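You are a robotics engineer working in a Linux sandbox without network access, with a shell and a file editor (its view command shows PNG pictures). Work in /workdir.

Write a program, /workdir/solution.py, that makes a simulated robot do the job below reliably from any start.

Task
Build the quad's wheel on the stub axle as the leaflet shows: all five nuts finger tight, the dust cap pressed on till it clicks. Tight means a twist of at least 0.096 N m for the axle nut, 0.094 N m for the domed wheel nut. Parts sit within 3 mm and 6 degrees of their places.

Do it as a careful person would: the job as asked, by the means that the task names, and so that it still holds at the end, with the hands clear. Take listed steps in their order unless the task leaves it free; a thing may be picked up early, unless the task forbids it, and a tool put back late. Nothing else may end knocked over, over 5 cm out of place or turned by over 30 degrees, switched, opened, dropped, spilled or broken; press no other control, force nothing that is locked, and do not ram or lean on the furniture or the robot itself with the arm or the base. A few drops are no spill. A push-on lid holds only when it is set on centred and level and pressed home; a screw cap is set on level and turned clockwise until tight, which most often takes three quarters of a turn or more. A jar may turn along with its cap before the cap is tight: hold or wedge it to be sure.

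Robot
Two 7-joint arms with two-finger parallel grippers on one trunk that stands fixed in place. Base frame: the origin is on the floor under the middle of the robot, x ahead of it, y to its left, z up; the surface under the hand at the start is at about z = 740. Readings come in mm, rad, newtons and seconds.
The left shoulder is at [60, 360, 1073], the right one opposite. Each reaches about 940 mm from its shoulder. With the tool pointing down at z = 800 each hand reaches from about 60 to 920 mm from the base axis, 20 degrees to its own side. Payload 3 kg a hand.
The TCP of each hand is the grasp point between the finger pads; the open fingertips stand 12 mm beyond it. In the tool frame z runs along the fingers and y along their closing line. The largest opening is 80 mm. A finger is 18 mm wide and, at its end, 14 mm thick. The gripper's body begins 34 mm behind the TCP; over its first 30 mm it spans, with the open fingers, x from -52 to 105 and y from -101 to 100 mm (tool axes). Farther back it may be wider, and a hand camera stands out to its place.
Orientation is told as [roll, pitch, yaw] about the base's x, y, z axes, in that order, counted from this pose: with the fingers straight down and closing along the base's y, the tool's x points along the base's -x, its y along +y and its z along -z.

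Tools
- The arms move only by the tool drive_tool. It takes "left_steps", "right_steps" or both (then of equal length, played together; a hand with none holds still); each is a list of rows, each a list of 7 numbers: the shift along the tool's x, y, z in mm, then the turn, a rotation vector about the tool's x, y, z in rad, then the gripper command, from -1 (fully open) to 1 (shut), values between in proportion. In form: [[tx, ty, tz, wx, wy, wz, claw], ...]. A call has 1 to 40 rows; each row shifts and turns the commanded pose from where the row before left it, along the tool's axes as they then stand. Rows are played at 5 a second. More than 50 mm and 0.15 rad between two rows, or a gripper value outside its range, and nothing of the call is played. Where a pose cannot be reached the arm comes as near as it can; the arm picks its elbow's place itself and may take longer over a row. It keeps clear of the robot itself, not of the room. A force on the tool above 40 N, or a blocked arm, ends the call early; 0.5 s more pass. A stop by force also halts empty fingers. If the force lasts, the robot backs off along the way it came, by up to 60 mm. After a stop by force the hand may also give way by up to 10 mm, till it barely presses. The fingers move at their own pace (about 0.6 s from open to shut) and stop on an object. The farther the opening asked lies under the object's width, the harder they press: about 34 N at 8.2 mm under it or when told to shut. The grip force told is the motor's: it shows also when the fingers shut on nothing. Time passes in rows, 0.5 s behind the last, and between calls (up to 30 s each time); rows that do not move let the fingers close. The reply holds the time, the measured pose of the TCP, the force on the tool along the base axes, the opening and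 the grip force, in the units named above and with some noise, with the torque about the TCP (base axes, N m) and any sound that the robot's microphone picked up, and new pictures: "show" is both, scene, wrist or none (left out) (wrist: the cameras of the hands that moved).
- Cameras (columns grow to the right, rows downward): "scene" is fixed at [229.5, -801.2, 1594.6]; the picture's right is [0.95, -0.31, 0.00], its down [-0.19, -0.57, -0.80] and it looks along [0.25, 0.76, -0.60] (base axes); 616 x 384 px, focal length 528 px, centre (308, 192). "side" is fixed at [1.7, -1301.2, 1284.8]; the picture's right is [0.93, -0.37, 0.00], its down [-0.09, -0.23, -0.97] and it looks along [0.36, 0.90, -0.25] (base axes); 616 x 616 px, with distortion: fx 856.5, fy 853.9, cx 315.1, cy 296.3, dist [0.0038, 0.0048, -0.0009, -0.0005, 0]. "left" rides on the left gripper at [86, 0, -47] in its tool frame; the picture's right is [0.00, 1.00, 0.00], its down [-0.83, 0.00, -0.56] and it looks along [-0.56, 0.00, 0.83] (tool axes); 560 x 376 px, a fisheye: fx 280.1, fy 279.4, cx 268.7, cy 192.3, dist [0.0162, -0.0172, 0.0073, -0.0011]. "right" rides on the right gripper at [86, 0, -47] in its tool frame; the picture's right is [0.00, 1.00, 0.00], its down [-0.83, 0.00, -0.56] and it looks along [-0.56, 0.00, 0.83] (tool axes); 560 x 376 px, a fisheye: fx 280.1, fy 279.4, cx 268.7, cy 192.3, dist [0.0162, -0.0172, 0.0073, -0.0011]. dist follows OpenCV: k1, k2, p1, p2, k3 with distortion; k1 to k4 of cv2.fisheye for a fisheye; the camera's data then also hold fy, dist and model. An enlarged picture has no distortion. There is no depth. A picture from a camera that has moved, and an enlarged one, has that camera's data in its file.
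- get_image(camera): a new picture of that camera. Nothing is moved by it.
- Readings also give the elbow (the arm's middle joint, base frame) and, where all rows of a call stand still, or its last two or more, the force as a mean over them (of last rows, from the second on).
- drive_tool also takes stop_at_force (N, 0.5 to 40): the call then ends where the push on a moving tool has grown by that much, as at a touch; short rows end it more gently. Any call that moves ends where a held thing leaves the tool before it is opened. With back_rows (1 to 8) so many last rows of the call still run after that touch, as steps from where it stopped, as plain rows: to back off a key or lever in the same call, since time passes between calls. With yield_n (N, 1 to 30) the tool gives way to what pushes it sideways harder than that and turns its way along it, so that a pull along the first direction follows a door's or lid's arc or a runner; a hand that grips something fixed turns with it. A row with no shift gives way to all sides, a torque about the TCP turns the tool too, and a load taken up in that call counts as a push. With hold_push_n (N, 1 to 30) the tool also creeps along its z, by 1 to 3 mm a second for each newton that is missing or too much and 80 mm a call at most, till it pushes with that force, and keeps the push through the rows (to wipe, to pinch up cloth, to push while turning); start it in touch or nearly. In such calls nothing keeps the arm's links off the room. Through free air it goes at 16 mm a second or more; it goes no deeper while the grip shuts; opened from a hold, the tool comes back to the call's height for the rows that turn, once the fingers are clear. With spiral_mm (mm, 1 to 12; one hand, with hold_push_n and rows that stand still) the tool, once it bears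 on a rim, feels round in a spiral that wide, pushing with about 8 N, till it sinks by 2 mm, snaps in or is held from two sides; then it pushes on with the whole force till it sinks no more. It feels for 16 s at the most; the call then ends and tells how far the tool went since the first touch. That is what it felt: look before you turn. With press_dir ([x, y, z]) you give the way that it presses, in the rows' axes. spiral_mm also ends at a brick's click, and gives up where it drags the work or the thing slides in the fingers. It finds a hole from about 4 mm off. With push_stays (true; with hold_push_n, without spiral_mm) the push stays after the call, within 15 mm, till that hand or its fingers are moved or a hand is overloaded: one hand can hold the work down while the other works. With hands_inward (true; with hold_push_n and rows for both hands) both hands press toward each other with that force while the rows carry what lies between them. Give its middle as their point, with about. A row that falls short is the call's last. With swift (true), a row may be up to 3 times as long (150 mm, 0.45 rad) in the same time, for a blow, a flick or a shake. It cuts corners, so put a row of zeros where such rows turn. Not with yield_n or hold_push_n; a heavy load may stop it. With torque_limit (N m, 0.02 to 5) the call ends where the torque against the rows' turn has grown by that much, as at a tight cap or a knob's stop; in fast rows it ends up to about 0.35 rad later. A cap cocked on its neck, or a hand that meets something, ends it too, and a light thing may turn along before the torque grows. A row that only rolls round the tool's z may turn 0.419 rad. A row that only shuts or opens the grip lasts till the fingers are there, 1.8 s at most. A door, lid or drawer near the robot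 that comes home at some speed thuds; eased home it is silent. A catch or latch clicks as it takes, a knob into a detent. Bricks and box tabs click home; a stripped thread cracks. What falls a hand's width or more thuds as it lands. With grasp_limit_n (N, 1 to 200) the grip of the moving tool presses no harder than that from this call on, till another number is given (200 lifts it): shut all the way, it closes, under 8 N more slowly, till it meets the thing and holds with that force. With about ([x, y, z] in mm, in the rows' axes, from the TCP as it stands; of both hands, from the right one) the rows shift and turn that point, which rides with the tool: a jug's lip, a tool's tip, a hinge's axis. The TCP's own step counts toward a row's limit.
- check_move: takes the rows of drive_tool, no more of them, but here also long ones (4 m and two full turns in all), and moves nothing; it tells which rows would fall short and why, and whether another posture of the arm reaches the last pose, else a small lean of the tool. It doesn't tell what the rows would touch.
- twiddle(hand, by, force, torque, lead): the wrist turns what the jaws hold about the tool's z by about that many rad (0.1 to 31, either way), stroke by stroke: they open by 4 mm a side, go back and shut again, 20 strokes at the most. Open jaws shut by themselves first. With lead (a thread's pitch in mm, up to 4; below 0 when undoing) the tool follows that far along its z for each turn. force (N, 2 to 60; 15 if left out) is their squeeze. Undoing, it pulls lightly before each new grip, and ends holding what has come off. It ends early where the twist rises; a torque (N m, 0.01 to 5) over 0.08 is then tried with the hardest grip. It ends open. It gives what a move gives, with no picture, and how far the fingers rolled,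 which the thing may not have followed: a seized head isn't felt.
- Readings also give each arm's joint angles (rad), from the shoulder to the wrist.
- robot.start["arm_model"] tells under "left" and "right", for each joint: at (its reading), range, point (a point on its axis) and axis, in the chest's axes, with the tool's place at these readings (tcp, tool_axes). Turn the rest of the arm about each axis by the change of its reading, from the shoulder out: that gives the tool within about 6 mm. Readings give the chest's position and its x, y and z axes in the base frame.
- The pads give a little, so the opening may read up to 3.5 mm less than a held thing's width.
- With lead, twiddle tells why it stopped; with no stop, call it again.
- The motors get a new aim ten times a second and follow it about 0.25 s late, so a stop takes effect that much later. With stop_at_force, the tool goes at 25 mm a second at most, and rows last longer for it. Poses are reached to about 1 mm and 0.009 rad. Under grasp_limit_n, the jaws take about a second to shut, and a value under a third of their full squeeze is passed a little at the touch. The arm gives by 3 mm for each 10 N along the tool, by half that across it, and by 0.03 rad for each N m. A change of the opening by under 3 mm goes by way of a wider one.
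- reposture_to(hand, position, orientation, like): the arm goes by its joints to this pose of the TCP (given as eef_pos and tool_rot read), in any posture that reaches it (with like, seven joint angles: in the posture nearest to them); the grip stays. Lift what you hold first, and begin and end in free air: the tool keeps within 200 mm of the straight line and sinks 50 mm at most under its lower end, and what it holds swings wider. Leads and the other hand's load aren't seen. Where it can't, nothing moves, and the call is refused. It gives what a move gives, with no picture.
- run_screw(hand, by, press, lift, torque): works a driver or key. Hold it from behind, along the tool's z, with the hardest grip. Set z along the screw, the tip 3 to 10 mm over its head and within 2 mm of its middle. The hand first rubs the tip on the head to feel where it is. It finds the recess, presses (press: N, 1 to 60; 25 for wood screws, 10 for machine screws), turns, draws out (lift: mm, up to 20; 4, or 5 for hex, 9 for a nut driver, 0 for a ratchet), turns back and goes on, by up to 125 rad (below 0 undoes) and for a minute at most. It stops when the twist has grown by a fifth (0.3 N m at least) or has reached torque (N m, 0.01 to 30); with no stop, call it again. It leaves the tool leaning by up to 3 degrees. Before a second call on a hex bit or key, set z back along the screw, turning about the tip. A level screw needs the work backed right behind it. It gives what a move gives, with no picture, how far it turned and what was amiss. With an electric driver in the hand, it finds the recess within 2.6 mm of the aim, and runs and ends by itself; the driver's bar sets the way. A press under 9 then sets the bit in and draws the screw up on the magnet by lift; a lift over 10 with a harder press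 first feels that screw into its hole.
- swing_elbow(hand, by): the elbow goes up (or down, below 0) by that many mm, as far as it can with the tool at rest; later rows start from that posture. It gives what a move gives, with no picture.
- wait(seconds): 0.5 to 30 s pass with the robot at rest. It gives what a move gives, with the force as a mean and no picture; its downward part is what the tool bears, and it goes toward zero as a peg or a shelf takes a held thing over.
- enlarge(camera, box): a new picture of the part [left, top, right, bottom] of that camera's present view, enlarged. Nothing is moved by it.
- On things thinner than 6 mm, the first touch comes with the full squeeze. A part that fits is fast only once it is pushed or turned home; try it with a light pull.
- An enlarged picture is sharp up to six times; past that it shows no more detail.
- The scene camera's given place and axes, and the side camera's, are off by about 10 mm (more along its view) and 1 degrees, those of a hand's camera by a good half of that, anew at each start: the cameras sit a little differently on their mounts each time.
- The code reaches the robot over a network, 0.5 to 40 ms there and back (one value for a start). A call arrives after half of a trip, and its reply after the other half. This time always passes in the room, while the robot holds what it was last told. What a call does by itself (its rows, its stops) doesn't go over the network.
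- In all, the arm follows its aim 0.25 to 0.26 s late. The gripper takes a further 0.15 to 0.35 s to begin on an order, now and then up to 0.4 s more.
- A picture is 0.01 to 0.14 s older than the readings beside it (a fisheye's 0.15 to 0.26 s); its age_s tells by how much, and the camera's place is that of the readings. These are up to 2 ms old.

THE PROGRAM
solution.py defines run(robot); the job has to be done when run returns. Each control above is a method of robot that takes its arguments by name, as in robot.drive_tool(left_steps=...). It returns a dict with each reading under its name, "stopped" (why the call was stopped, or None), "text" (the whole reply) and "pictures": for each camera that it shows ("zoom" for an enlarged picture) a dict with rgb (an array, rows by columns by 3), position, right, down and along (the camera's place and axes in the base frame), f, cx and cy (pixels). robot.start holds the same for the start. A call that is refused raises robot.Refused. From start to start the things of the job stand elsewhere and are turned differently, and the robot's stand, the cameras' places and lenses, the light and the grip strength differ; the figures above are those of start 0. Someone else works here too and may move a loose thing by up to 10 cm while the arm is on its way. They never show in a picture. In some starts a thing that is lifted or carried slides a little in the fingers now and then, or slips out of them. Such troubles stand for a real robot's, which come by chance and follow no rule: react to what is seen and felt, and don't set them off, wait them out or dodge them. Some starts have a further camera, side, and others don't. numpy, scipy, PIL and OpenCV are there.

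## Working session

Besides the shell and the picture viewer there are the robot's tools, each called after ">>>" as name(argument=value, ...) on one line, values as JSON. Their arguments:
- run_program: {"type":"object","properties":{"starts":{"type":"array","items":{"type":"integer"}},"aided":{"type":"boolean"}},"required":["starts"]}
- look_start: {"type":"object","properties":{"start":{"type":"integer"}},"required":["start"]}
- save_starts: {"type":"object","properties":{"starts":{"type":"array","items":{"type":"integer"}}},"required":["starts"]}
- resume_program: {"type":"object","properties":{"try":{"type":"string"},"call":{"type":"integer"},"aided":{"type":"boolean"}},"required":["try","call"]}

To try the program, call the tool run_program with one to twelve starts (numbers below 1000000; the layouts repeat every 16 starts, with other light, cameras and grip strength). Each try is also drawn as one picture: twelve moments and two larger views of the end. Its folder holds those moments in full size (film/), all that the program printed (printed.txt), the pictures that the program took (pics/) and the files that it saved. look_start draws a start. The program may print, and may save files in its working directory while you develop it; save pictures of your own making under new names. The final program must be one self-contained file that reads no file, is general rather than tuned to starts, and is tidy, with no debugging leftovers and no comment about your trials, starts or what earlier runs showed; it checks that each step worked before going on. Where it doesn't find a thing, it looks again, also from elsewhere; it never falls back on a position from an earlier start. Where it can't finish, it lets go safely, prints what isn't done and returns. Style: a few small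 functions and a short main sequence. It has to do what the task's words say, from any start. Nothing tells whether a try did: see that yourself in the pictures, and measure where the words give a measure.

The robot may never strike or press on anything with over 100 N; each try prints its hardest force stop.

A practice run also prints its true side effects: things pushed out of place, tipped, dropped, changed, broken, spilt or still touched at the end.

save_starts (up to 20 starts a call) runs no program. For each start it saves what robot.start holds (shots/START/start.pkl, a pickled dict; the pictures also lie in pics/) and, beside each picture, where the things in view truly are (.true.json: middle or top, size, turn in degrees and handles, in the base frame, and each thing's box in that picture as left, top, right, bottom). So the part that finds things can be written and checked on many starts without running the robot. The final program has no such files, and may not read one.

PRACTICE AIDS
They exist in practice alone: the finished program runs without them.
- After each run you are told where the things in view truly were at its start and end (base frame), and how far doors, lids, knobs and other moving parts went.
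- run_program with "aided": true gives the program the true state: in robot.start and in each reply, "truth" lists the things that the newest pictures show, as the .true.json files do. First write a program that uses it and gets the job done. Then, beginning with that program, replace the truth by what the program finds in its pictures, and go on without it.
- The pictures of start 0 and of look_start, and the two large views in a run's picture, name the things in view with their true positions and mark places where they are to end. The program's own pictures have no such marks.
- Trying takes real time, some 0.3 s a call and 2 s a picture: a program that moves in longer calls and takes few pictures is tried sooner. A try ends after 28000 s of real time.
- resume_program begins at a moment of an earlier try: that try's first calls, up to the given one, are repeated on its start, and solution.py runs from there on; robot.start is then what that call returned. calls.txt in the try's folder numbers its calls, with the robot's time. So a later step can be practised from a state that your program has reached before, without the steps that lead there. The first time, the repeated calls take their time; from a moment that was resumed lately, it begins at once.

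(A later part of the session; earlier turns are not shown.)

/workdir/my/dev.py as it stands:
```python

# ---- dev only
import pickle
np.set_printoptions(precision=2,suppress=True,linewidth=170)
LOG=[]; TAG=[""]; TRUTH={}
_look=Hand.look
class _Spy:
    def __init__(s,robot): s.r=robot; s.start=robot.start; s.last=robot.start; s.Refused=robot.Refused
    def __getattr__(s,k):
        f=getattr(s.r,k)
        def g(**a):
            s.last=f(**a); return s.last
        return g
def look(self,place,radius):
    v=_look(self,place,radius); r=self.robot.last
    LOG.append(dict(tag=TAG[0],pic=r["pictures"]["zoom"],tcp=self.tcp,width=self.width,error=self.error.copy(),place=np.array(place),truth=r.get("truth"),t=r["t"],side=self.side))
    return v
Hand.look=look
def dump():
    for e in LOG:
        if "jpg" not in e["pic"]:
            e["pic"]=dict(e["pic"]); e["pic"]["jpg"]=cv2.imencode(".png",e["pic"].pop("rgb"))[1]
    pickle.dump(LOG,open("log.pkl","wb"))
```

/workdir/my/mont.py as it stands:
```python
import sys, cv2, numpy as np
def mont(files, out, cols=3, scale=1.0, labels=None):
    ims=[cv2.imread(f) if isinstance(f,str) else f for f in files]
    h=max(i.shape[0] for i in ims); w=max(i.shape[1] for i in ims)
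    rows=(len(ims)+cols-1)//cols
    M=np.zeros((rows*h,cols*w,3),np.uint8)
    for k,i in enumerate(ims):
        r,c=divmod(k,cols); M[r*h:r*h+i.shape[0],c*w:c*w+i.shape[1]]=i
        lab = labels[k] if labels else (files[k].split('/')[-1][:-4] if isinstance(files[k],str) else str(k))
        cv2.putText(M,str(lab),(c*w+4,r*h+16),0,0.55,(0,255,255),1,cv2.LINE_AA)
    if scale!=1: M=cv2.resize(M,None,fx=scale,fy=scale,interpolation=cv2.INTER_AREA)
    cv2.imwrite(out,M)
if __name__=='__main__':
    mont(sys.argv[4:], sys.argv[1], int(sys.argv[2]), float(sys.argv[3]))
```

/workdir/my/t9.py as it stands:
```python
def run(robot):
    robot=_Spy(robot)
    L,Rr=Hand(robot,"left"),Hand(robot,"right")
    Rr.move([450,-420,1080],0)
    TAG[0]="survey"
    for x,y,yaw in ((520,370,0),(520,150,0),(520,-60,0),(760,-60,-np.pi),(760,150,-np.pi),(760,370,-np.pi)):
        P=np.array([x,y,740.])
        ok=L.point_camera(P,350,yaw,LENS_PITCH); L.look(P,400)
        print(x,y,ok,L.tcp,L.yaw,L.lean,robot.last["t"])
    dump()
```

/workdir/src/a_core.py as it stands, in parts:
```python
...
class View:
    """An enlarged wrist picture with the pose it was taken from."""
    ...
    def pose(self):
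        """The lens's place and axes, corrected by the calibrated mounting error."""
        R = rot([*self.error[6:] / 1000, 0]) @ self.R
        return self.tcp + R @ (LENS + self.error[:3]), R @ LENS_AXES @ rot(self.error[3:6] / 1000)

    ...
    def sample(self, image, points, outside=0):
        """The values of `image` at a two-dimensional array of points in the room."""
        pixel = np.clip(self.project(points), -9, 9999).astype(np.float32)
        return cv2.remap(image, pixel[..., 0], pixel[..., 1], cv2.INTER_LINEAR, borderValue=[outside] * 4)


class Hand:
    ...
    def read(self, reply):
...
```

>>> run_program(starts=[1,6,9,12,14,0,3,8,10,13], aided=true)

```text
start 1: the program crashed; ended at 5 s after 3 calls; force stops 0; side effects: none; picture: runs/012_start1/film.png
truly, at the start (base frame, mm): 
truly, at the end (base frame, mm): 
Traceback (most recent call last):
  File "solution.py", line 191, in run
    ok=L.point_camera(P,350,yaw,LENS_PITCH); L.look(P,400)
                                             ~~~~~~^^^^^^^
  File "solution.py", line 176, in look
    LOG.append(dict(tag=TAG[0],pic=r["pictures"]["zoom"],tcp=self.tcp,width=self.width,error=self.error.copy(),place=np.array(place),truth=r.get("truth"),t=r["t"],side=self.side))
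                                                                                                                                                            ~^^^^^
KeyError: 't'

start 6: the program crashed; ended at 5 s after 3 calls; force stops 0; side effects: none; picture: runs/012_start6/film.png
truly, at the start (base frame, mm): 
truly, at the end (base frame, mm): 
Traceback (most recent call last):
  File "solution.py", line 191, in run
    ok=L.point_camera(P,350,yaw,LENS_PITCH); L.look(P,400)
                                             ~~~~~~^^^^^^^
  File "solution.py", line 176, in look
    LOG.append(dict(tag=TAG[0],pic=r["pictures"]["zoom"],tcp=self.tcp,width=self.width,error=self.error.copy(),place=np.array(place),truth=r.get("truth"),t=r["t"],side=self.side))
                                                                                                                                                            ~^^^^^
KeyError: 't'

start 9: the program crashed; ended at 5 s after 3 calls; force stops 0; side effects: none; picture: runs/012_start9/film.png
truly, at the start (base frame, mm): 
truly, at the end (base frame, mm): 
Traceback (most recent call last):
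  File "solution.py", line 191, in run
    ok=L.point_camera(P,350,yaw,LENS_PITCH); L.look(P,400)
                                             ~~~~~~^^^^^^^
  File "solution.py", line 176, in look
    LOG.append(dict(tag=TAG[0],pic=r["pictures"]["zoom"],tcp=self.tcp,width=self.width,error=self.error.copy(),place=np.array(place),truth=r.get("truth"),t=r["t"],side=self.side))
                                                                                                                                                            ~^^^^^
KeyError: 't'

start 12: the program crashed; ended at 5 s after 3 calls; force stops 0; side effects: none; picture: runs/012_start12/film.png
truly, at the start (base frame, mm): 
truly, at the end (base frame, mm): 
Traceback (most recent call last):
  File "solution.py", line 191, in run
    ok=L.point_camera(P,350,yaw,LENS_PITCH); L.look(P,400)
                                             ~~~~~~^^^^^^^
  File "solution.py", line 176, in look
    LOG.append(dict(tag=TAG[0],pic=r["pictures"]["zoom"],tcp=self.tcp,width=self.width,error=self.error.copy(),place=np.array(place),truth=r.get("truth"),t=r["t"],side=self.side))
                                                                                                                                                            ~^^^^^
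KeyError: 't'

start 14: the program crashed; ended at 5 s after 3 calls; force stops 0; side effects: none; picture: runs/012_start14/film.png
truly, at the start (base frame, mm): 
truly, at the end (base frame, mm): 
Traceback (most recent call last):
  File "solution.py", line 191, in run
    ok=L.point_camera(P,350,yaw,LENS_PITCH); L.look(P,400)
                                             ~~~~~~^^^^^^^
  File "solution.py", line 176, in look
    LOG.append(dict(tag=TAG[0],pic=r["pictures"]["zoom"],tcp=self.tcp,width=self.width,error=self.error.copy(),place=np.array(place),truth=r.get("truth"),t=r["t"],side=self.side))
                                                                                                                                                            ~^^^^^
KeyError: 't'

start 0: the program crashed; ended at 5 s after 3 calls; force stops 0; side effects: none; picture: runs/012_start0/film.png
truly, at the start (base frame, mm): brass collar middle [431.0, 367.0, 744.0], turned 159.0 degrees; distance tube middle [490.0, 541.0, 750.0], turned -158.0 degrees; wheel bearing middle [492.0, 210.0, 745.0], turned -63.0 degrees; wheel bearing middle [528.0, 333.0, 745.0], turned 34.0 degrees; wheel hub middle [741.0, -82.0, 766.0], turned 13.0 degrees; red rim half middle [722.0, 75.0, 751.0], turned -69.0 degrees; red rim half middle [534.0, 95.0, 751.0], turned 162.0 degrees; knobbly tyre middle [678.0, 509.0, 769.0], turned -23.0 degrees; axle nut middle [734.0, 197.0, 745.0], turned -86.0 degrees; domed wheel nut middle [454.0, -18.0, 754.0], turned -3.0 degrees; domed wheel nut middle [519.0, -107.0, 754.0], turned 13.0 degrees; domed wheel nut middle [449.0, -57.0, 754.0], turned -112.0 degrees; domed wheel nut middle [612.0, -50.0, 754.0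], turned 119.0 degrees; black dust cap middle [758.0, 278.0, 753.0], turned -7.0 degrees; copper-wound armature middle [698.0, -187.0, 809.0], turned -90.0 degrees; brass brush holder middle [521.0, -162.0, 747.0], turned 5.0 degrees
truly, at the end (base frame, mm): brass collar middle [431.0, 367.0, 744.0], turned 159.0 degrees; distance tube middle [490.0, 541.0, 750.0], turned -158.0 degrees; wheel bearing middle [492.0, 210.0, 745.0], turned -63.0 degrees; wheel bearing middle [528.0, 333.0, 745.0], turned 34.0 degrees; wheel hub middle [741.0, -82.0, 766.0], turned 13.0 degrees; red rim half middle [722.0, 75.0, 751.0], turned -69.0 degrees; red rim half middle [534.0, 95.0, 751.0], turned 162.0 degrees; knobbly tyre middle [678.0, 509.0, 769.0], turned -23.0 degrees; axle nut middle [734.0, 197.0, 745.0], turned -86.0 degrees; domed wheel nut middle [454.0, -18.0, 754.0], turned -3.0 degrees; domed wheel nut middle [519.0, -107.0, 754.0], turned 13.0 degrees; domed wheel nut middle [449.0, -57.0, 754.0], turned -112.0 degrees; domed wheel nut middle [612.0, -50.0, 754.0], turned 119.0 degrees; black dust cap middle [758.0, 278.0, 753.0], turned -7.0 degrees; motor bearing middle [458.0, -397.0, 745.0], turned -90.0 degrees; motor bearing middle [458.0, -332.0, 745.0], turned -90.0 degrees
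Traceback (most recent call last):
  File "solution.py", line 191, in run
    ok=L.point_camera(P,350,yaw,LENS_PITCH); L.look(P,400)
                                             ~~~~~~^^^^^^^
  File "solution.py", line 176, in look
    LOG.append(dict(tag=TAG[0],pic=r["pictures"]["zoom"],tcp=self.tcp,width=self.width,error=self.error.copy(),place=np.array(place),truth=r.get("truth"),t=r["t"],side=self.side))
                                                                                                                                                            ~^^^^^
KeyError: 't'

start 3: the program crashed; ended at 4 s after 3 calls; force stops 0; side effects: none; picture: runs/012_start3/film.png
truly, at the start (base frame, mm): brass collar middle [536.0, 207.0, 744.0], turned 136.0 degrees; distance tube middle [527.0, 268.0, 750.0], turned 161.0 degrees; wheel bearing middle [513.0, 410.0, 745.0], turned -174.0 degrees; wheel bearing middle [578.0, -157.0, 745.0], turned -164.0 degrees; wheel hub middle [803.0, -133.0, 766.0], turned 176.0 degrees; red rim half middle [826.0, 77.0, 751.0], turned -100.0 degrees; red rim half middle [659.0, -37.0, 751.0], turned -96.0 degrees; knobbly tyre middle [736.0, 382.0, 769.0], turned 157.0 degrees; axle nut middle [569.0, 396.0, 745.0], turned 100.0 degrees; domed wheel nut middle [495.0, 42.0, 754.0], turned 151.0 degrees; domed wheel nut middle [511.0, 125.0, 754.0], turned -87.0 degrees; domed wheel nut middle [577.0, 150.0, 754.0], turned -106.0 degrees; domed wheel nut middle [707.0, -154.0, 754.0], turned -157.0 degrees; black dust cap middle [702.0, 77.0, 753.0], turned 89.0 degrees; copper-wound armature middle [748.0, -237.0, 809.0], turned -90.0 degrees; brass brush holder middle [571.0, -266.0, 747.0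], turned -20.0 degrees
truly, at the end (base frame, mm): brass collar middle [536.0, 207.0, 744.0], turned 136.0 degrees; distance tube middle [527.0, 268.0, 750.0], turned 161.0 degrees; wheel bearing middle [513.0, 410.0, 745.0], turned -174.0 degrees; wheel bearing middle [578.0, -157.0, 745.0], turned -164.0 degrees; wheel hub middle [803.0, -133.0, 766.0], turned 176.0 degrees; red rim half middle [826.0, 77.0, 751.0], turned -100.0 degrees; red rim half middle [659.0, -37.0, 751.0], turned -96.0 degrees; knobbly tyre middle [736.0, 382.0, 769.0], turned 157.0 degrees; axle nut middle [569.0, 396.0, 745.0], turned 100.0 degrees; domed wheel nut middle [495.0, 42.0, 754.0], turned 151.0 degrees; domed wheel nut middle [511.0, 125.0, 754.0], turned -87.0 degrees; domed wheel nut middle [577.0, 150.0, 754.0], turned -106.0 degrees; domed wheel nut middle [707.0, -154.0, 754.0], turned -157.0 degrees; black dust cap middle [702.0, 77.0, 753.0], turned 89.0 degrees; motor bearing middle [508.0, -447.0, 745.0], turned -90.0 degrees; motor bearing middle [508.0, -382.0, 745.0], turned -90.0 degrees
Traceback (most recent call last):
  File "solution.py", line 191, in run
    ok=L.point_camera(P,350,yaw,LENS_PITCH); L.look(P,400)
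                                             ~~~~~~^^^^^^^
  File "solution.py", line 176, in look
    LOG.append(dict(tag=TAG[0],pic=r["pictures"]["zoom"],tcp=self.tcp,width=self.width,error=self.error.copy(),place=np.array(place),truth=r.get("truth"),t=r["t"],side=self.side))
                                                                                                                                                            ~^^^^^
KeyError: 't'

start 8: the program crashed; ended at 4 s after 3 calls; force stops 0; side effects: none; picture: runs/012_start8/film.png
truly, at the start (base frame, mm): brass collar middle [632.0, -51.0, 744.0], turned -155.0 degrees; distance tube middle [891.0, 300.0, 750.0], turned 119.0 degrees; wheel bearing middle [899.0, 176.0, 745.0], turned -129.0 degrees; wheel bearing middle [686.0, -104.0, 745.0], turned -117.0 degrees; wheel hub middle [818.0, -66.0, 766.0], turned -11.0 degrees; red rim half middle [843.0, 65.0, 751.0], turned -90.0 degrees; red rim half middle [685.0, 49.0, 751.0], turned -86.0 degrees; knobbly tyre middle [698.0, 463.0, 769.0], turned 67.0 degrees; axle nut middle [662.0, 184.0, 745.0], turned 22.0 degrees; domed wheel nut middle [541.0, 33.0, 754.0], turned -133.0 degrees; domed wheel nut middle [673.0, -42.0, 754.0], turned -169.0 degrees; domed wheel nut middle [558.0, 116.0, 754.0], turned 167.0 degrees; domed wheel nut middle [618.0, 170.0, 754.0], turned 2.0 degrees; black dust cap middle [606.0, 226.0, 753.0], turned 109.0 degrees; copper-wound armature middle [798.0, -187.0, 809.0], turned -90.0 degrees; brass brush holder middle [621.0, -162.0, 747.0], turned 5.0 degrees
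truly, at the end (base frame, mm): brass collar middle [632.0, -51.0, 744.0], turned -155.0 degrees; distance tube middle [891.0, 300.0, 750.0], turned 119.0 degrees; wheel bearing middle [899.0, 176.0, 745.0], turned -129.0 degrees; wheel bearing middle [686.0, -104.0, 745.0], turned -117.0 degrees; wheel hub middle [818.0, -66.0, 766.0], turned -11.0 degrees; red rim half middle [843.0, 65.0, 751.0], turned -90.0 degrees; red rim half middle [685.0, 49.0, 751.0], turned -86.0 degrees; knobbly tyre middle [698.0, 463.0, 769.0], turned 67.0 degrees; axle nut middle [662.0, 184.0, 745.0], turned 22.0 degrees; domed wheel nut middle [541.0, 33.0, 754.0], turned -133.0 degrees; domed wheel nut middle [673.0, -42.0, 754.0], turned -169.0 degrees; domed wheel nut middle [558.0, 116.0, 754.0], turned 167.0 degrees; domed wheel nut middle [618.0, 170.0, 754.0], turned 2.0 degrees; black dust cap middle [606.0, 226.0, 753.0], turned 109.0 degrees; motor bearing middle [558.0, -397.0, 745.0], turned -90.0 degrees; motor bearing middle [558.0, -332.0, 745.0], turned -90.0 degrees
Traceback (most recent call last):
  File "solution.py", line 191, in run
    ok=L.point_camera(P,350,yaw,LENS_PITCH); L.look(P,400)
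                                             ~~~~~~^^^^^^^
  File "solution.py", line 176, in look
    LOG.append(dict(tag=TAG[0],pic=r["pictures"]["zoom"],tcp=self.tcp,width=self.width,error=self.error.copy(),place=np.array(place),truth=r.get("truth"),t=r["t"],side=self.side))
                                                                                                                                                            ~^^^^^
KeyError: 't'

start 10: the program crashed; ended at 5 s after 3 calls; force stops 0; side effects: none; picture: runs/012_start10/film.png
truly, at the start (base frame, mm): brass collar middle [531.0, 285.0, 744.0], turned -31.0 degrees; distance tube middle [586.0, -50.0, 750.0], turned -177.0 degrees; wheel bearing middle [685.0, 378.0, 745.0], turned 13.0 degrees; wheel bearing middle [496.0, -34.0, 745.0], turned 1.0 degrees; wheel hub middle [673.0, -10.0, 766.0], turned -92.0 degrees; red rim half middle [743.0, 115.0, 751.0], turned -90.0 degrees; red rim half middle [546.0, 191.0, 751.0], turned 89.0 degrees; knobbly tyre middle [554.0, 573.0, 769.0], turned 22.0 degrees; axle nut middle [745.0, 302.0, 745.0], turned -100.0 degrees; domed wheel nut middle [652.0, 104.0, 754.0], turned 139.0 degrees; domed wheel nut middle [564.0, 40.0, 754.0], turned 101.0 degrees; domed wheel nut middle [455.0, 122.0, 754.0], turned 76.0 degrees; domed wheel nut middle [614.0, 95.0, 754.0], turned 132.0 degrees; black dust cap middle [491.0, 380.0, 753.0], turned 112.0 degrees; copper-wound armature middle [698.0, -137.0, 809.0], turned -90.0 degrees; brass brush holder middle [521.0, -112.0, 747.0], turned 5.0 degrees
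truly, at the end (base frame, mm): brass collar middle [531.0, 285.0, 744.0], turned -31.0 degrees; distance tube middle [586.0, -50.0, 750.0], turned -177.0 degrees; wheel bearing middle [685.0, 378.0, 745.0], turned 13.0 degrees; wheel bearing middle [496.0, -34.0, 745.0], turned 1.0 degrees; wheel hub middle [673.0, -10.0, 766.0], turned -92.0 degrees; red rim half middle [743.0, 115.0, 751.0], turned -90.0 degrees; red rim half middle [546.0, 191.0, 751.0], turned 89.0 degrees; knobbly tyre middle [554.0, 573.0, 769.0], turned 22.0 degrees; axle nut middle [745.0, 302.0, 745.0], turned -100.0 degrees; domed wheel nut middle [652.0, 104.0, 754.0], turned 139.0 degrees; domed wheel nut middle [564.0, 40.0, 754.0], turned 101.0 degrees; domed wheel nut middle [455.0, 122.0, 754.0], turned 76.0 degrees; domed wheel nut middle [614.0, 95.0, 754.0], turned 132.0 degrees; black dust cap middle [491.0, 380.0, 753.0], turned 112.0 degrees; black spacer middle [458.0, -472.0, 744.0], turned -90.0 degrees; motor bearing middle [458.0, -347.0, 745.0], turned -90.0 degrees
Traceback (most recent call last):
  File "solution.py", line 191, in run
    ok=L.point_camera(P,350,yaw,LENS_PITCH); L.look(P,400)
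                                             ~~~~~~^^^^^^^
  File "solution.py", line 176, in look
    LOG.append(dict(tag=TAG[0],pic=r["pictures"]["zoom"],tcp=self.tcp,width=self.width,error=self.error.copy(),place=np.array(place),truth=r.get("truth"),t=r["t"],side=self.side))
                                                                                                                                                            ~^^^^^
KeyError: 't'

start 13: the program crashed; ended at 4 s after 3 calls; force stops 0; side effects: none; picture: runs/012_start13/film.png
truly, at the start (base frame, mm): brass collar middle [665.0, 320.0, 744.0], turned -78.0 degrees; distance tube middle [660.0, 109.0, 750.0], turned -112.0 degrees; wheel bearing middle [671.0, -2.0, 745.0], turned -137.0 degrees; wheel bearing middle [598.0, -53.0, 745.0], turned -172.0 degrees; wheel hub middle [747.0, -125.0, 766.0], turned -85.0 degrees; red rim half middle [788.0, 7.0, 751.0], turned -95.0 degrees; red rim half middle [794.0, 209.0, 751.0], turned 102.0 degrees; knobbly tyre middle [699.0, 465.0, 769.0], turned 0.0 degrees; axle nut middle [624.0, 323.0, 745.0], turned 94.0 degrees; domed wheel nut middle [643.0, 61.0, 754.0], turned -176.0 degrees; domed wheel nut middle [608.0, 96.0, 754.0], turned 51.0 degrees; domed wheel nut middle [650.0, -172.0, 754.0], turned -70.0 degrees; domed wheel nut middle [547.0, 139.0, 754.0], turned 74.0 degrees; black dust cap middle [532.0, 85.0, 753.0], turned 114.0 degrees; brass brush holder middle [511.0, -211.0, 747.0], turned -10.0 degrees; brass brush holder middle [571.0, -212.0, 747.0], turned 5.0 degrees
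truly, at the end (base frame, mm): brass collar middle [665.0, 320.0, 744.0], turned -78.0 degrees; distance tube middle [660.0, 109.0, 750.0], turned -112.0 degrees; wheel bearing middle [671.0, -2.0, 745.0], turned -137.0 degrees; wheel bearing middle [598.0, -53.0, 745.0], turned -172.0 degrees; wheel hub middle [747.0, -125.0, 766.0], turned -85.0 degrees; red rim half middle [788.0, 7.0, 751.0], turned -95.0 degrees; red rim half middle [794.0, 209.0, 751.0], turned 102.0 degrees; knobbly tyre middle [699.0, 465.0, 769.0], turned 0.0 degrees; axle nut middle [624.0, 323.0, 745.0], turned 94.0 degrees; domed wheel nut middle [643.0, 61.0, 754.0], turned -176.0 degrees; domed wheel nut middle [608.0, 96.0, 754.0], turned 51.0 degrees; domed wheel nut middle [650.0, -172.0, 754.0], turned -70.0 degrees; domed wheel nut middle [547.0, 139.0, 754.0], turned 74.0 degrees; black dust cap middle [532.0, 85.0, 753.0], turned 114.0 degrees; motor bearing middle [508.0, -447.0, 745.0], turned -90.0 degrees; motor bearing middle [508.0, -382.0, 745.0], turned -90.0 degrees
Traceback (most recent call last):
  File "solution.py", line 191, in run
    ok=L.point_camera(P,350,yaw,LENS_PITCH); L.look(P,400)
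                                             ~~~~~~^^^^^^^
  File "solution.py", line 176, in look
    LOG.append(dict(tag=TAG[0],pic=r["pictures"]["zoom"],tcp=self.tcp,width=self.width,error=self.error.copy(),place=np.array(place),truth=r.get("truth"),t=r["t"],side=self.side))
                                                                                                                                                            ~^^^^^
KeyError: 't'
```

```bash
cd /workdir; ls -la --time-style=full-iso runs/012*/printed.txt
```

```text
-rw-r--r-- 1 agent agent 806 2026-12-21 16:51:22.165194592 +0000 runs/012_start0/printed.txt
-rw-r--r-- 1 agent agent 806 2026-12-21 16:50:22.397192532 +0000 runs/012_start1/printed.txt
-rw-r--r-- 1 agent agent 806 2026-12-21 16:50:20.153192454 +0000 runs/012_start10/printed.txt
-rw-r--r-- 1 agent agent 806 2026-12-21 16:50:53.521193604 +0000 runs/012_start12/printed.txt
-rw-r--r-- 1 agent agent 806 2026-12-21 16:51:20.513194535 +0000 runs/012_start13/printed.txt
-rw-r--r-- 1 agent agent 806 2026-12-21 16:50:22.117192522 +0000 runs/012_start14/printed.txt
-rw-r--r-- 1 agent agent 806 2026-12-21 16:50:21.181192490 +0000 runs/012_start3/printed.txt
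-rw-r--r-- 1 agent agent 806 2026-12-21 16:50:55.237193663 +0000 runs/012_start6/printed.txt
-rw-r--r-- 1 agent agent 806 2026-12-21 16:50:52.549193571 +0000 runs/012_start8/printed.txt
-rw-r--r-- 1 agent agent 806 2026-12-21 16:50:52.373193565 +0000 runs/012_start9/printed.txt
```

```bash
cd /workdir; sed -i 's/t=r\["t"\],side/t=self.robot.t,side/; s/s.last=f(\*\*a); return s.last/s.last=f(**a); s.t=s.last.get("t",s.t); return s.last/; s/s.last=robot.start; s.Refused/s.t=0; s.last=robot.start; s.Refused/' my/dev.py; sed -i 's/print(x,y,ok.*/print(ok,L.tcp,robot.t)/' my/t9.py; cat src/a_core.py my/dev.py my/t9.py > solution.py
```

```text
(no output)
```

>>> run_program(starts=[1,6,9,12], aided=true)

```text
start 1: the program ran to its end; ended at 22 s after 13 calls; force stops 0; side effects: none; picture: runs/013_start1/film.png
truly, at the start (base frame, mm): 
truly, at the end (base frame, mm): 
True [ 565.6  369.2 1002.2] 4.7
True [ 564.4  150.3 1002.4] 7.1
True [ 564.7  -59.3 1002.8] 9.5
True [ 715.   -60.2 1003. ] 16.8
True [ 715.   150.9 1003.2] 19.2
True [ 714.7  370.3 1003.2] 21.6

start 6: the program ran to its end; ended at 22 s after 13 calls; force stops 0; side effects: none; picture: runs/013_start6/film.png
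truly, at the start (base frame, mm): 
truly, at the end (base frame, mm): 
True [ 564.4  370.4 1002.3] 4.5
True [ 564.6  150.4 1003.4] 6.9
True [ 564.9  -60.8 1002.6] 9.2
True [ 715.1  -60.6 1003.4] 16.8
True [ 715.5  151.6 1002.8] 19.2
True [ 714.8  368.1 1003.4] 21.6

start 9: the program ran to its end; ended at 22 s after 13 calls; force stops 0; side effects: none; picture: runs/013_start9/film.png
truly, at the start (base frame, mm): 
truly, at the end (base frame, mm): 
True [ 565.   369.1 1001.8] 4.8
True [ 564.5  151.3 1003.4] 7.2
True [ 564.7  -60.2 1003.6] 9.6
True [ 715.9  -60.1 1002.6] 17.2
True [ 716.   149.2 1003.2] 19.6
True [ 715.2  370.  1003.7] 22.0

start 12: the program ran to its end; ended at 22 s after 13 calls; force stops 0; side effects: none; picture: runs/013_start12/film.png
truly, at the start (base frame, mm): 
truly, at the end (base frame, mm): 
True [ 565.2  367.6 1000.9] 5.1
True [ 563.9  150.4 1003.2] 7.5
True [ 565.3  -59.3 1001.6] 9.8
True [ 714.8  -58.4 1004.9] 17.2
True [ 715.2  150.8 1003.3] 19.6
True [ 715.9  369.3 1001.5] 21.9
```

>>> run_program(starts=[14,0,8,13], aided=true)

```text
start 14: the program ran to its end; ended at 22 s after 13 calls; force stops 0; side effects: none; picture: runs/014_start14/film.png
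truly, at the start (base frame, mm): 
truly, at the end (base frame, mm): 
True [ 566.7  372.1 1004. ] 5.2
True [ 563.5  147.  1001.7] 7.6
True [ 563.5  -58.6 1003.4] 9.9
True [ 716.6  -61.3 1002.9] 17.5
True [ 715.6  149.9 1003.3] 19.9
True [ 714.1  371.5 1002.5] 22.2

start 0: the program ran to its end; ended at 22 s after 13 calls; force stops 0; side effects: none; picture: runs/014_start0/film.png
truly, at the start (base frame, mm): brass collar middle [431.0, 367.0, 744.0], turned 159.0 degrees; distance tube middle [490.0, 541.0, 750.0], turned -158.0 degrees; wheel bearing middle [492.0, 210.0, 745.0], turned -63.0 degrees; wheel bearing middle [528.0, 333.0, 745.0], turned 34.0 degrees; wheel hub middle [741.0, -82.0, 766.0], turned 13.0 degrees; red rim half middle [722.0, 75.0, 751.0], turned -69.0 degrees; red rim half middle [534.0, 95.0, 751.0], turned 162.0 degrees; knobbly tyre middle [678.0, 509.0, 769.0], turned -23.0 degrees; axle nut middle [734.0, 197.0, 745.0], turned -86.0 degrees; domed wheel nut middle [454.0, -18.0, 754.0], turned -3.0 degrees; domed wheel nut middle [519.0, -107.0, 754.0], turned 13.0 degrees; domed wheel nut middle [449.0, -57.0, 754.0], turned -112.0 degrees; domed wheel nut middle [612.0, -50.0, 754.0], turned 119.0 degrees; black dust cap middle [758.0, 278.0, 753.0], turned -7.0 degrees; copper-wound armature middle [698.0, -187.0, 809.0], turned -90.0 degrees; brass brush holder middle [521.0, -162.0, 747.0], turned 5.0 degrees
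truly, at the end (base frame, mm): brass collar middle [431.0, 367.0, 744.0], turned 159.0 degrees; distance tube middle [490.0, 541.0, 750.0], turned -158.0 degrees; wheel bearing middle [492.0, 210.0, 745.0], turned -63.0 degrees; wheel bearing middle [528.0, 333.0, 745.0], turned 34.0 degrees; wheel hub middle [741.0, -82.0, 766.0], turned 13.0 degrees; red rim half middle [722.0, 75.0, 751.0], turned -69.0 degrees; red rim half middle [534.0, 95.0, 751.0], turned 162.0 degrees; knobbly tyre middle [678.0, 509.0, 769.0], turned -23.0 degrees; axle nut middle [734.0, 197.0, 745.0], turned -86.0 degrees; domed wheel nut middle [454.0, -18.0, 754.0], turned -3.0 degrees; domed wheel nut middle [519.0, -107.0, 754.0], turned 13.0 degrees; domed wheel nut middle [449.0, -57.0, 754.0], turned -112.0 degrees; domed wheel nut middle [612.0, -50.0, 754.0], turned 119.0 degrees; black dust cap middle [758.0, 278.0, 753.0], turned -7.0 degrees; wheel leaflet middle [959.0, 250.0, 873.0], turned -92.0 degrees; motor bearing middle [458.0, -397.0, 745.0], turned -90.0 degrees
True [ 565.3  368.6 1002.5] 5.1
True [ 563.4  152.  1003.4] 7.4
True [564.9 -60.8 998.2] 9.8
True [ 714.   -59.2 1005.5] 17.1
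True [ 715.3  147.9 1000.8] 19.4
True [ 718.4  367.9 1006.8] 21.8

start 8: the program ran to its end; ended at 21 s after 13 calls; force stops 0; side effects: none; picture: runs/014_start8/film.png
truly, at the start (base frame, mm): brass collar middle [632.0, -51.0, 744.0], turned -155.0 degrees; distance tube middle [891.0, 300.0, 750.0], turned 119.0 degrees; wheel bearing middle [899.0, 176.0, 745.0], turned -129.0 degrees; wheel bearing middle [686.0, -104.0, 745.0], turned -117.0 degrees; wheel hub middle [818.0, -66.0, 766.0], turned -11.0 degrees; red rim half middle [843.0, 65.0, 751.0], turned -90.0 degrees; red rim half middle [685.0, 49.0, 751.0], turned -86.0 degrees; knobbly tyre middle [698.0, 463.0, 769.0], turned 67.0 degrees; axle nut middle [662.0, 184.0, 745.0], turned 22.0 degrees; domed wheel nut middle [541.0, 33.0, 754.0], turned -133.0 degrees; domed wheel nut middle [673.0, -42.0, 754.0], turned -169.0 degrees; domed wheel nut middle [558.0, 116.0, 754.0], turned 167.0 degrees; domed wheel nut middle [618.0, 170.0, 754.0], turned 2.0 degrees; black dust cap middle [606.0, 226.0, 753.0], turned 109.0 degrees; copper-wound armature middle [798.0, -187.0, 809.0], turned -90.0 degrees; brass brush holder middle [621.0, -162.0, 747.0], turned 5.0 degrees
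truly, at the end (base frame, mm): brass collar middle [632.0, -51.0, 744.0], turned -155.0 degrees; distance tube middle [891.0, 300.0, 750.0], turned 119.0 degrees; wheel bearing middle [899.0, 176.0, 745.0], turned -129.0 degrees; wheel bearing middle [686.0, -104.0, 745.0], turned -117.0 degrees; wheel hub middle [818.0, -66.0, 766.0], turned -11.0 degrees; red rim half middle [843.0, 65.0, 751.0], turned -90.0 degrees; red rim half middle [685.0, 49.0, 751.0], turned -86.0 degrees; knobbly tyre middle [698.0, 463.0, 769.0], turned 67.0 degrees; axle nut middle [662.0, 184.0, 745.0], turned 22.0 degrees; domed wheel nut middle [541.0, 33.0, 754.0], turned -133.0 degrees; domed wheel nut middle [673.0, -42.0, 754.0], turned -169.0 degrees; domed wheel nut middle [558.0, 116.0, 754.0], turned 167.0 degrees; domed wheel nut middle [618.0, 170.0, 754.0], turned 2.0 degrees; black dust cap middle [606.0, 226.0, 753.0], turned 109.0 degrees; motor bearing middle [558.0, -397.0, 745.0], turned -90.0 degrees; motor bearing middle [558.0, -332.0, 745.0], turned -90.0 degrees
True [ 563.9  369.9 1003. ] 4.5
True [ 564.6  150.2 1003.1] 6.8
True [ 564.1  -59.4 1002.9] 9.2
True [ 714.5  -60.6 1003.7] 16.5
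True [ 715.4  151.3 1003.6] 18.9
True [ 716.4  369.4 1001.3] 21.2

start 13: the program ran to its end; ended at 21 s after 13 calls; force stops 0; side effects: none; picture: runs/014_start13/film.png
truly, at the start (base frame, mm): brass collar middle [665.0, 320.0, 744.0], turned -78.0 degrees; distance tube middle [660.0, 109.0, 750.0], turned -112.0 degrees; wheel bearing middle [671.0, -2.0, 745.0], turned -137.0 degrees; wheel bearing middle [598.0, -53.0, 745.0], turned -172.0 degrees; wheel hub middle [747.0, -125.0, 766.0], turned -85.0 degrees; red rim half middle [788.0, 7.0, 751.0], turned -95.0 degrees; red rim half middle [794.0, 209.0, 751.0], turned 102.0 degrees; knobbly tyre middle [699.0, 465.0, 769.0], turned 0.0 degrees; axle nut middle [624.0, 323.0, 745.0], turned 94.0 degrees; domed wheel nut middle [643.0, 61.0, 754.0], turned -176.0 degrees; domed wheel nut middle [608.0, 96.0, 754.0], turned 51.0 degrees; domed wheel nut middle [650.0, -172.0, 754.0], turned -70.0 degrees; domed wheel nut middle [547.0, 139.0, 754.0], turned 74.0 degrees; black dust cap middle [532.0, 85.0, 753.0], turned 114.0 degrees; brass brush holder middle [511.0, -211.0, 747.0], turned -10.0 degrees; brass brush holder middle [571.0, -212.0, 747.0], turned 5.0 degrees
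truly, at the end (base frame, mm): brass collar middle [665.0, 320.0, 744.0], turned -78.0 degrees; distance tube middle [660.0, 109.0, 750.0], turned -112.0 degrees; wheel bearing middle [671.0, -2.0, 745.0], turned -137.0 degrees; wheel bearing middle [598.0, -53.0, 745.0], turned -172.0 degrees; wheel hub middle [747.0, -125.0, 766.0], turned -85.0 degrees; red rim half middle [788.0, 7.0, 751.0], turned -95.0 degrees; red rim half middle [794.0, 209.0, 751.0], turned 102.0 degrees; knobbly tyre middle [699.0, 465.0, 769.0], turned 0.0 degrees; axle nut middle [624.0, 323.0, 745.0], turned 94.0 degrees; domed wheel nut middle [643.0, 61.0, 754.0], turned -176.0 degrees; domed wheel nut middle [608.0, 96.0, 754.0], turned 51.0 degrees; domed wheel nut middle [650.0, -172.0, 754.0], turned -70.0 degrees; domed wheel nut middle [547.0, 139.0, 754.0], turned 74.0 degrees; black dust cap middle [532.0, 85.0, 753.0], turned 114.0 degrees; motor bearing middle [508.0, -447.0, 745.0], turned -90.0 degrees; motor bearing middle [508.0, -382.0, 745.0], turned -90.0 degrees
True [ 564.4  369.6 1003. ] 4.7
True [ 563.9  149.3 1001.9] 7.0
True [ 562.5  -58.9 1004.6] 9.3
True [ 717.3  -60.6 1002.3] 16.7
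True [ 715.2  150.5 1000.2] 19.0
True [ 715.6  369.5 1003.4] 21.4
```

```bash
cd /workdir; cat > my/ld.py <<'E'
import sys,pickle,cv2,numpy as np,importlib.util,glob
sys.path.insert(0,'/workdir/my')
from mont import mont
np.set_printoptions(precision=2,suppress=True,linewidth=170)
class S: pass
ns={'__name__':'ld'}
for f in sorted(glob.glob('/workdir/src/*.py')): exec(compile(open(f).read(),f,'exec'),ns)
globals().update({k:v for k,v in ns.items() if not k.startswith('__')})
def load(run):
    out=[]
    for e in pickle.load(open(glob.glob(f'/workdir/runs/{run}/log.pkl')[0],'rb')):
        h=S(); h.tcp=e['tcp']; h.width=e['width']; h.error=e['error']; p=dict(e['pic']); p['rgb']=cv2.imdecode(p['jpg'],1)
        v=View(p,h); v.tag=e['tag']; v.place=e['place']; v.truth=e['truth']; v.t=e['t']; v.side=e['side']; out.append(v)
    return out
def bgr(im,g=1.3): return np.clip(im[...,::-1]*g,0,255).astype(np.uint8)
E
python3 - <<'E'
import sys; sys.path.insert(0,'/workdir/my')
from ld import *
V=load('013_start1')
mont([bgr(v.rgb) for v in V],'/workdir/my/m1.png',3,0.9); print([(v.f,v.centre,v.rgb.shape) for v in V[:1]])
E
```

```text
[(283.0, array([279.1, 289.3]), (560, 560, 3))]
```

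View /workdir/my/m1.png

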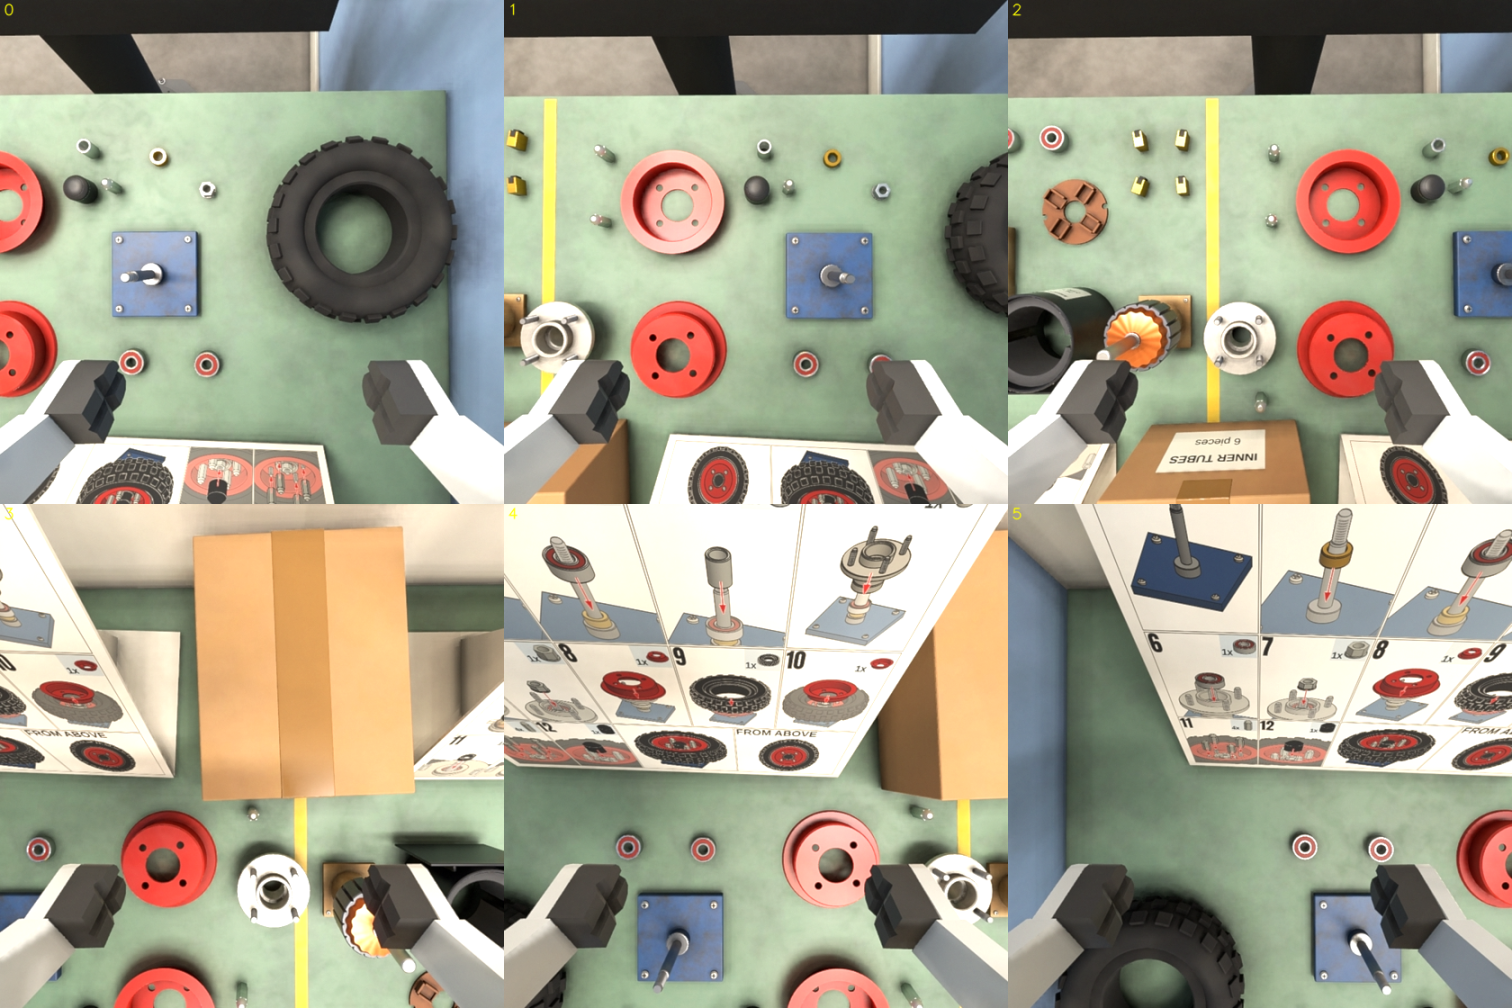

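```bash
cd /workdir; cat > my/sv1.py <<'E'
import sys; sys.path.insert(0,'/workdir/my')
from ld import *
X,Y=np.meshgrid(np.arange(330,1050,2.),np.arange(-300,760,2.),indexing='ij')
def grid(z): return np.stack([X,Y,0*X+z],-1)
def contrast(v):
    o=v.sample(v.log,grid(740)[50:250:4,120:400:4]).reshape(-1,3); o=o[o.min(1)>0]
    o=o[(o[:,1]>o[:,0])&(o[:,1]>o[:,2])]
    d=v.log-np.median(o,0); br=d.mean(2); ch=np.linalg.norm(d-br[...,None],axis=2)
    rough=np.linalg.norm(v.log-cv2.GaussianBlur(v.log,(0,0),3),axis=2)
    return ch,br,rough
out=[]
for run in sys.argv[1:]:
    V=load(run); C=[contrast(v) for v in V]
    ch=np.min([v.sample(c[0],grid(742),9) for v,c in zip(V,C)],0)
    ro=np.min([v.sample(cv2.GaussianBlur(c[2]+2*c[0],(0,0),2),grid(748),9) for v,c in zip(V,C)],0)
    col=np.array([v.sample(v.rgb,grid(742)) for v in V]); k=np.argmin([np.hypot(X-v.pose()[0][0],Y-v.pose()[0][1]) for v in V],0)
    out+=[bgr(np.take_along_axis(col,k[None,...,None],0)[0])]+[cv2.applyColorMap(np.clip(a*255,0,255).astype(np.uint8),cv2.COLORMAP_TURBO) for a in (ch/0.2,ro/0.5)]
mont(out,'/workdir/my/m1.png',3,1)
E
python3 my/sv1.py 013_start1 013_start6 014_start8
```

```text
(no output)
```

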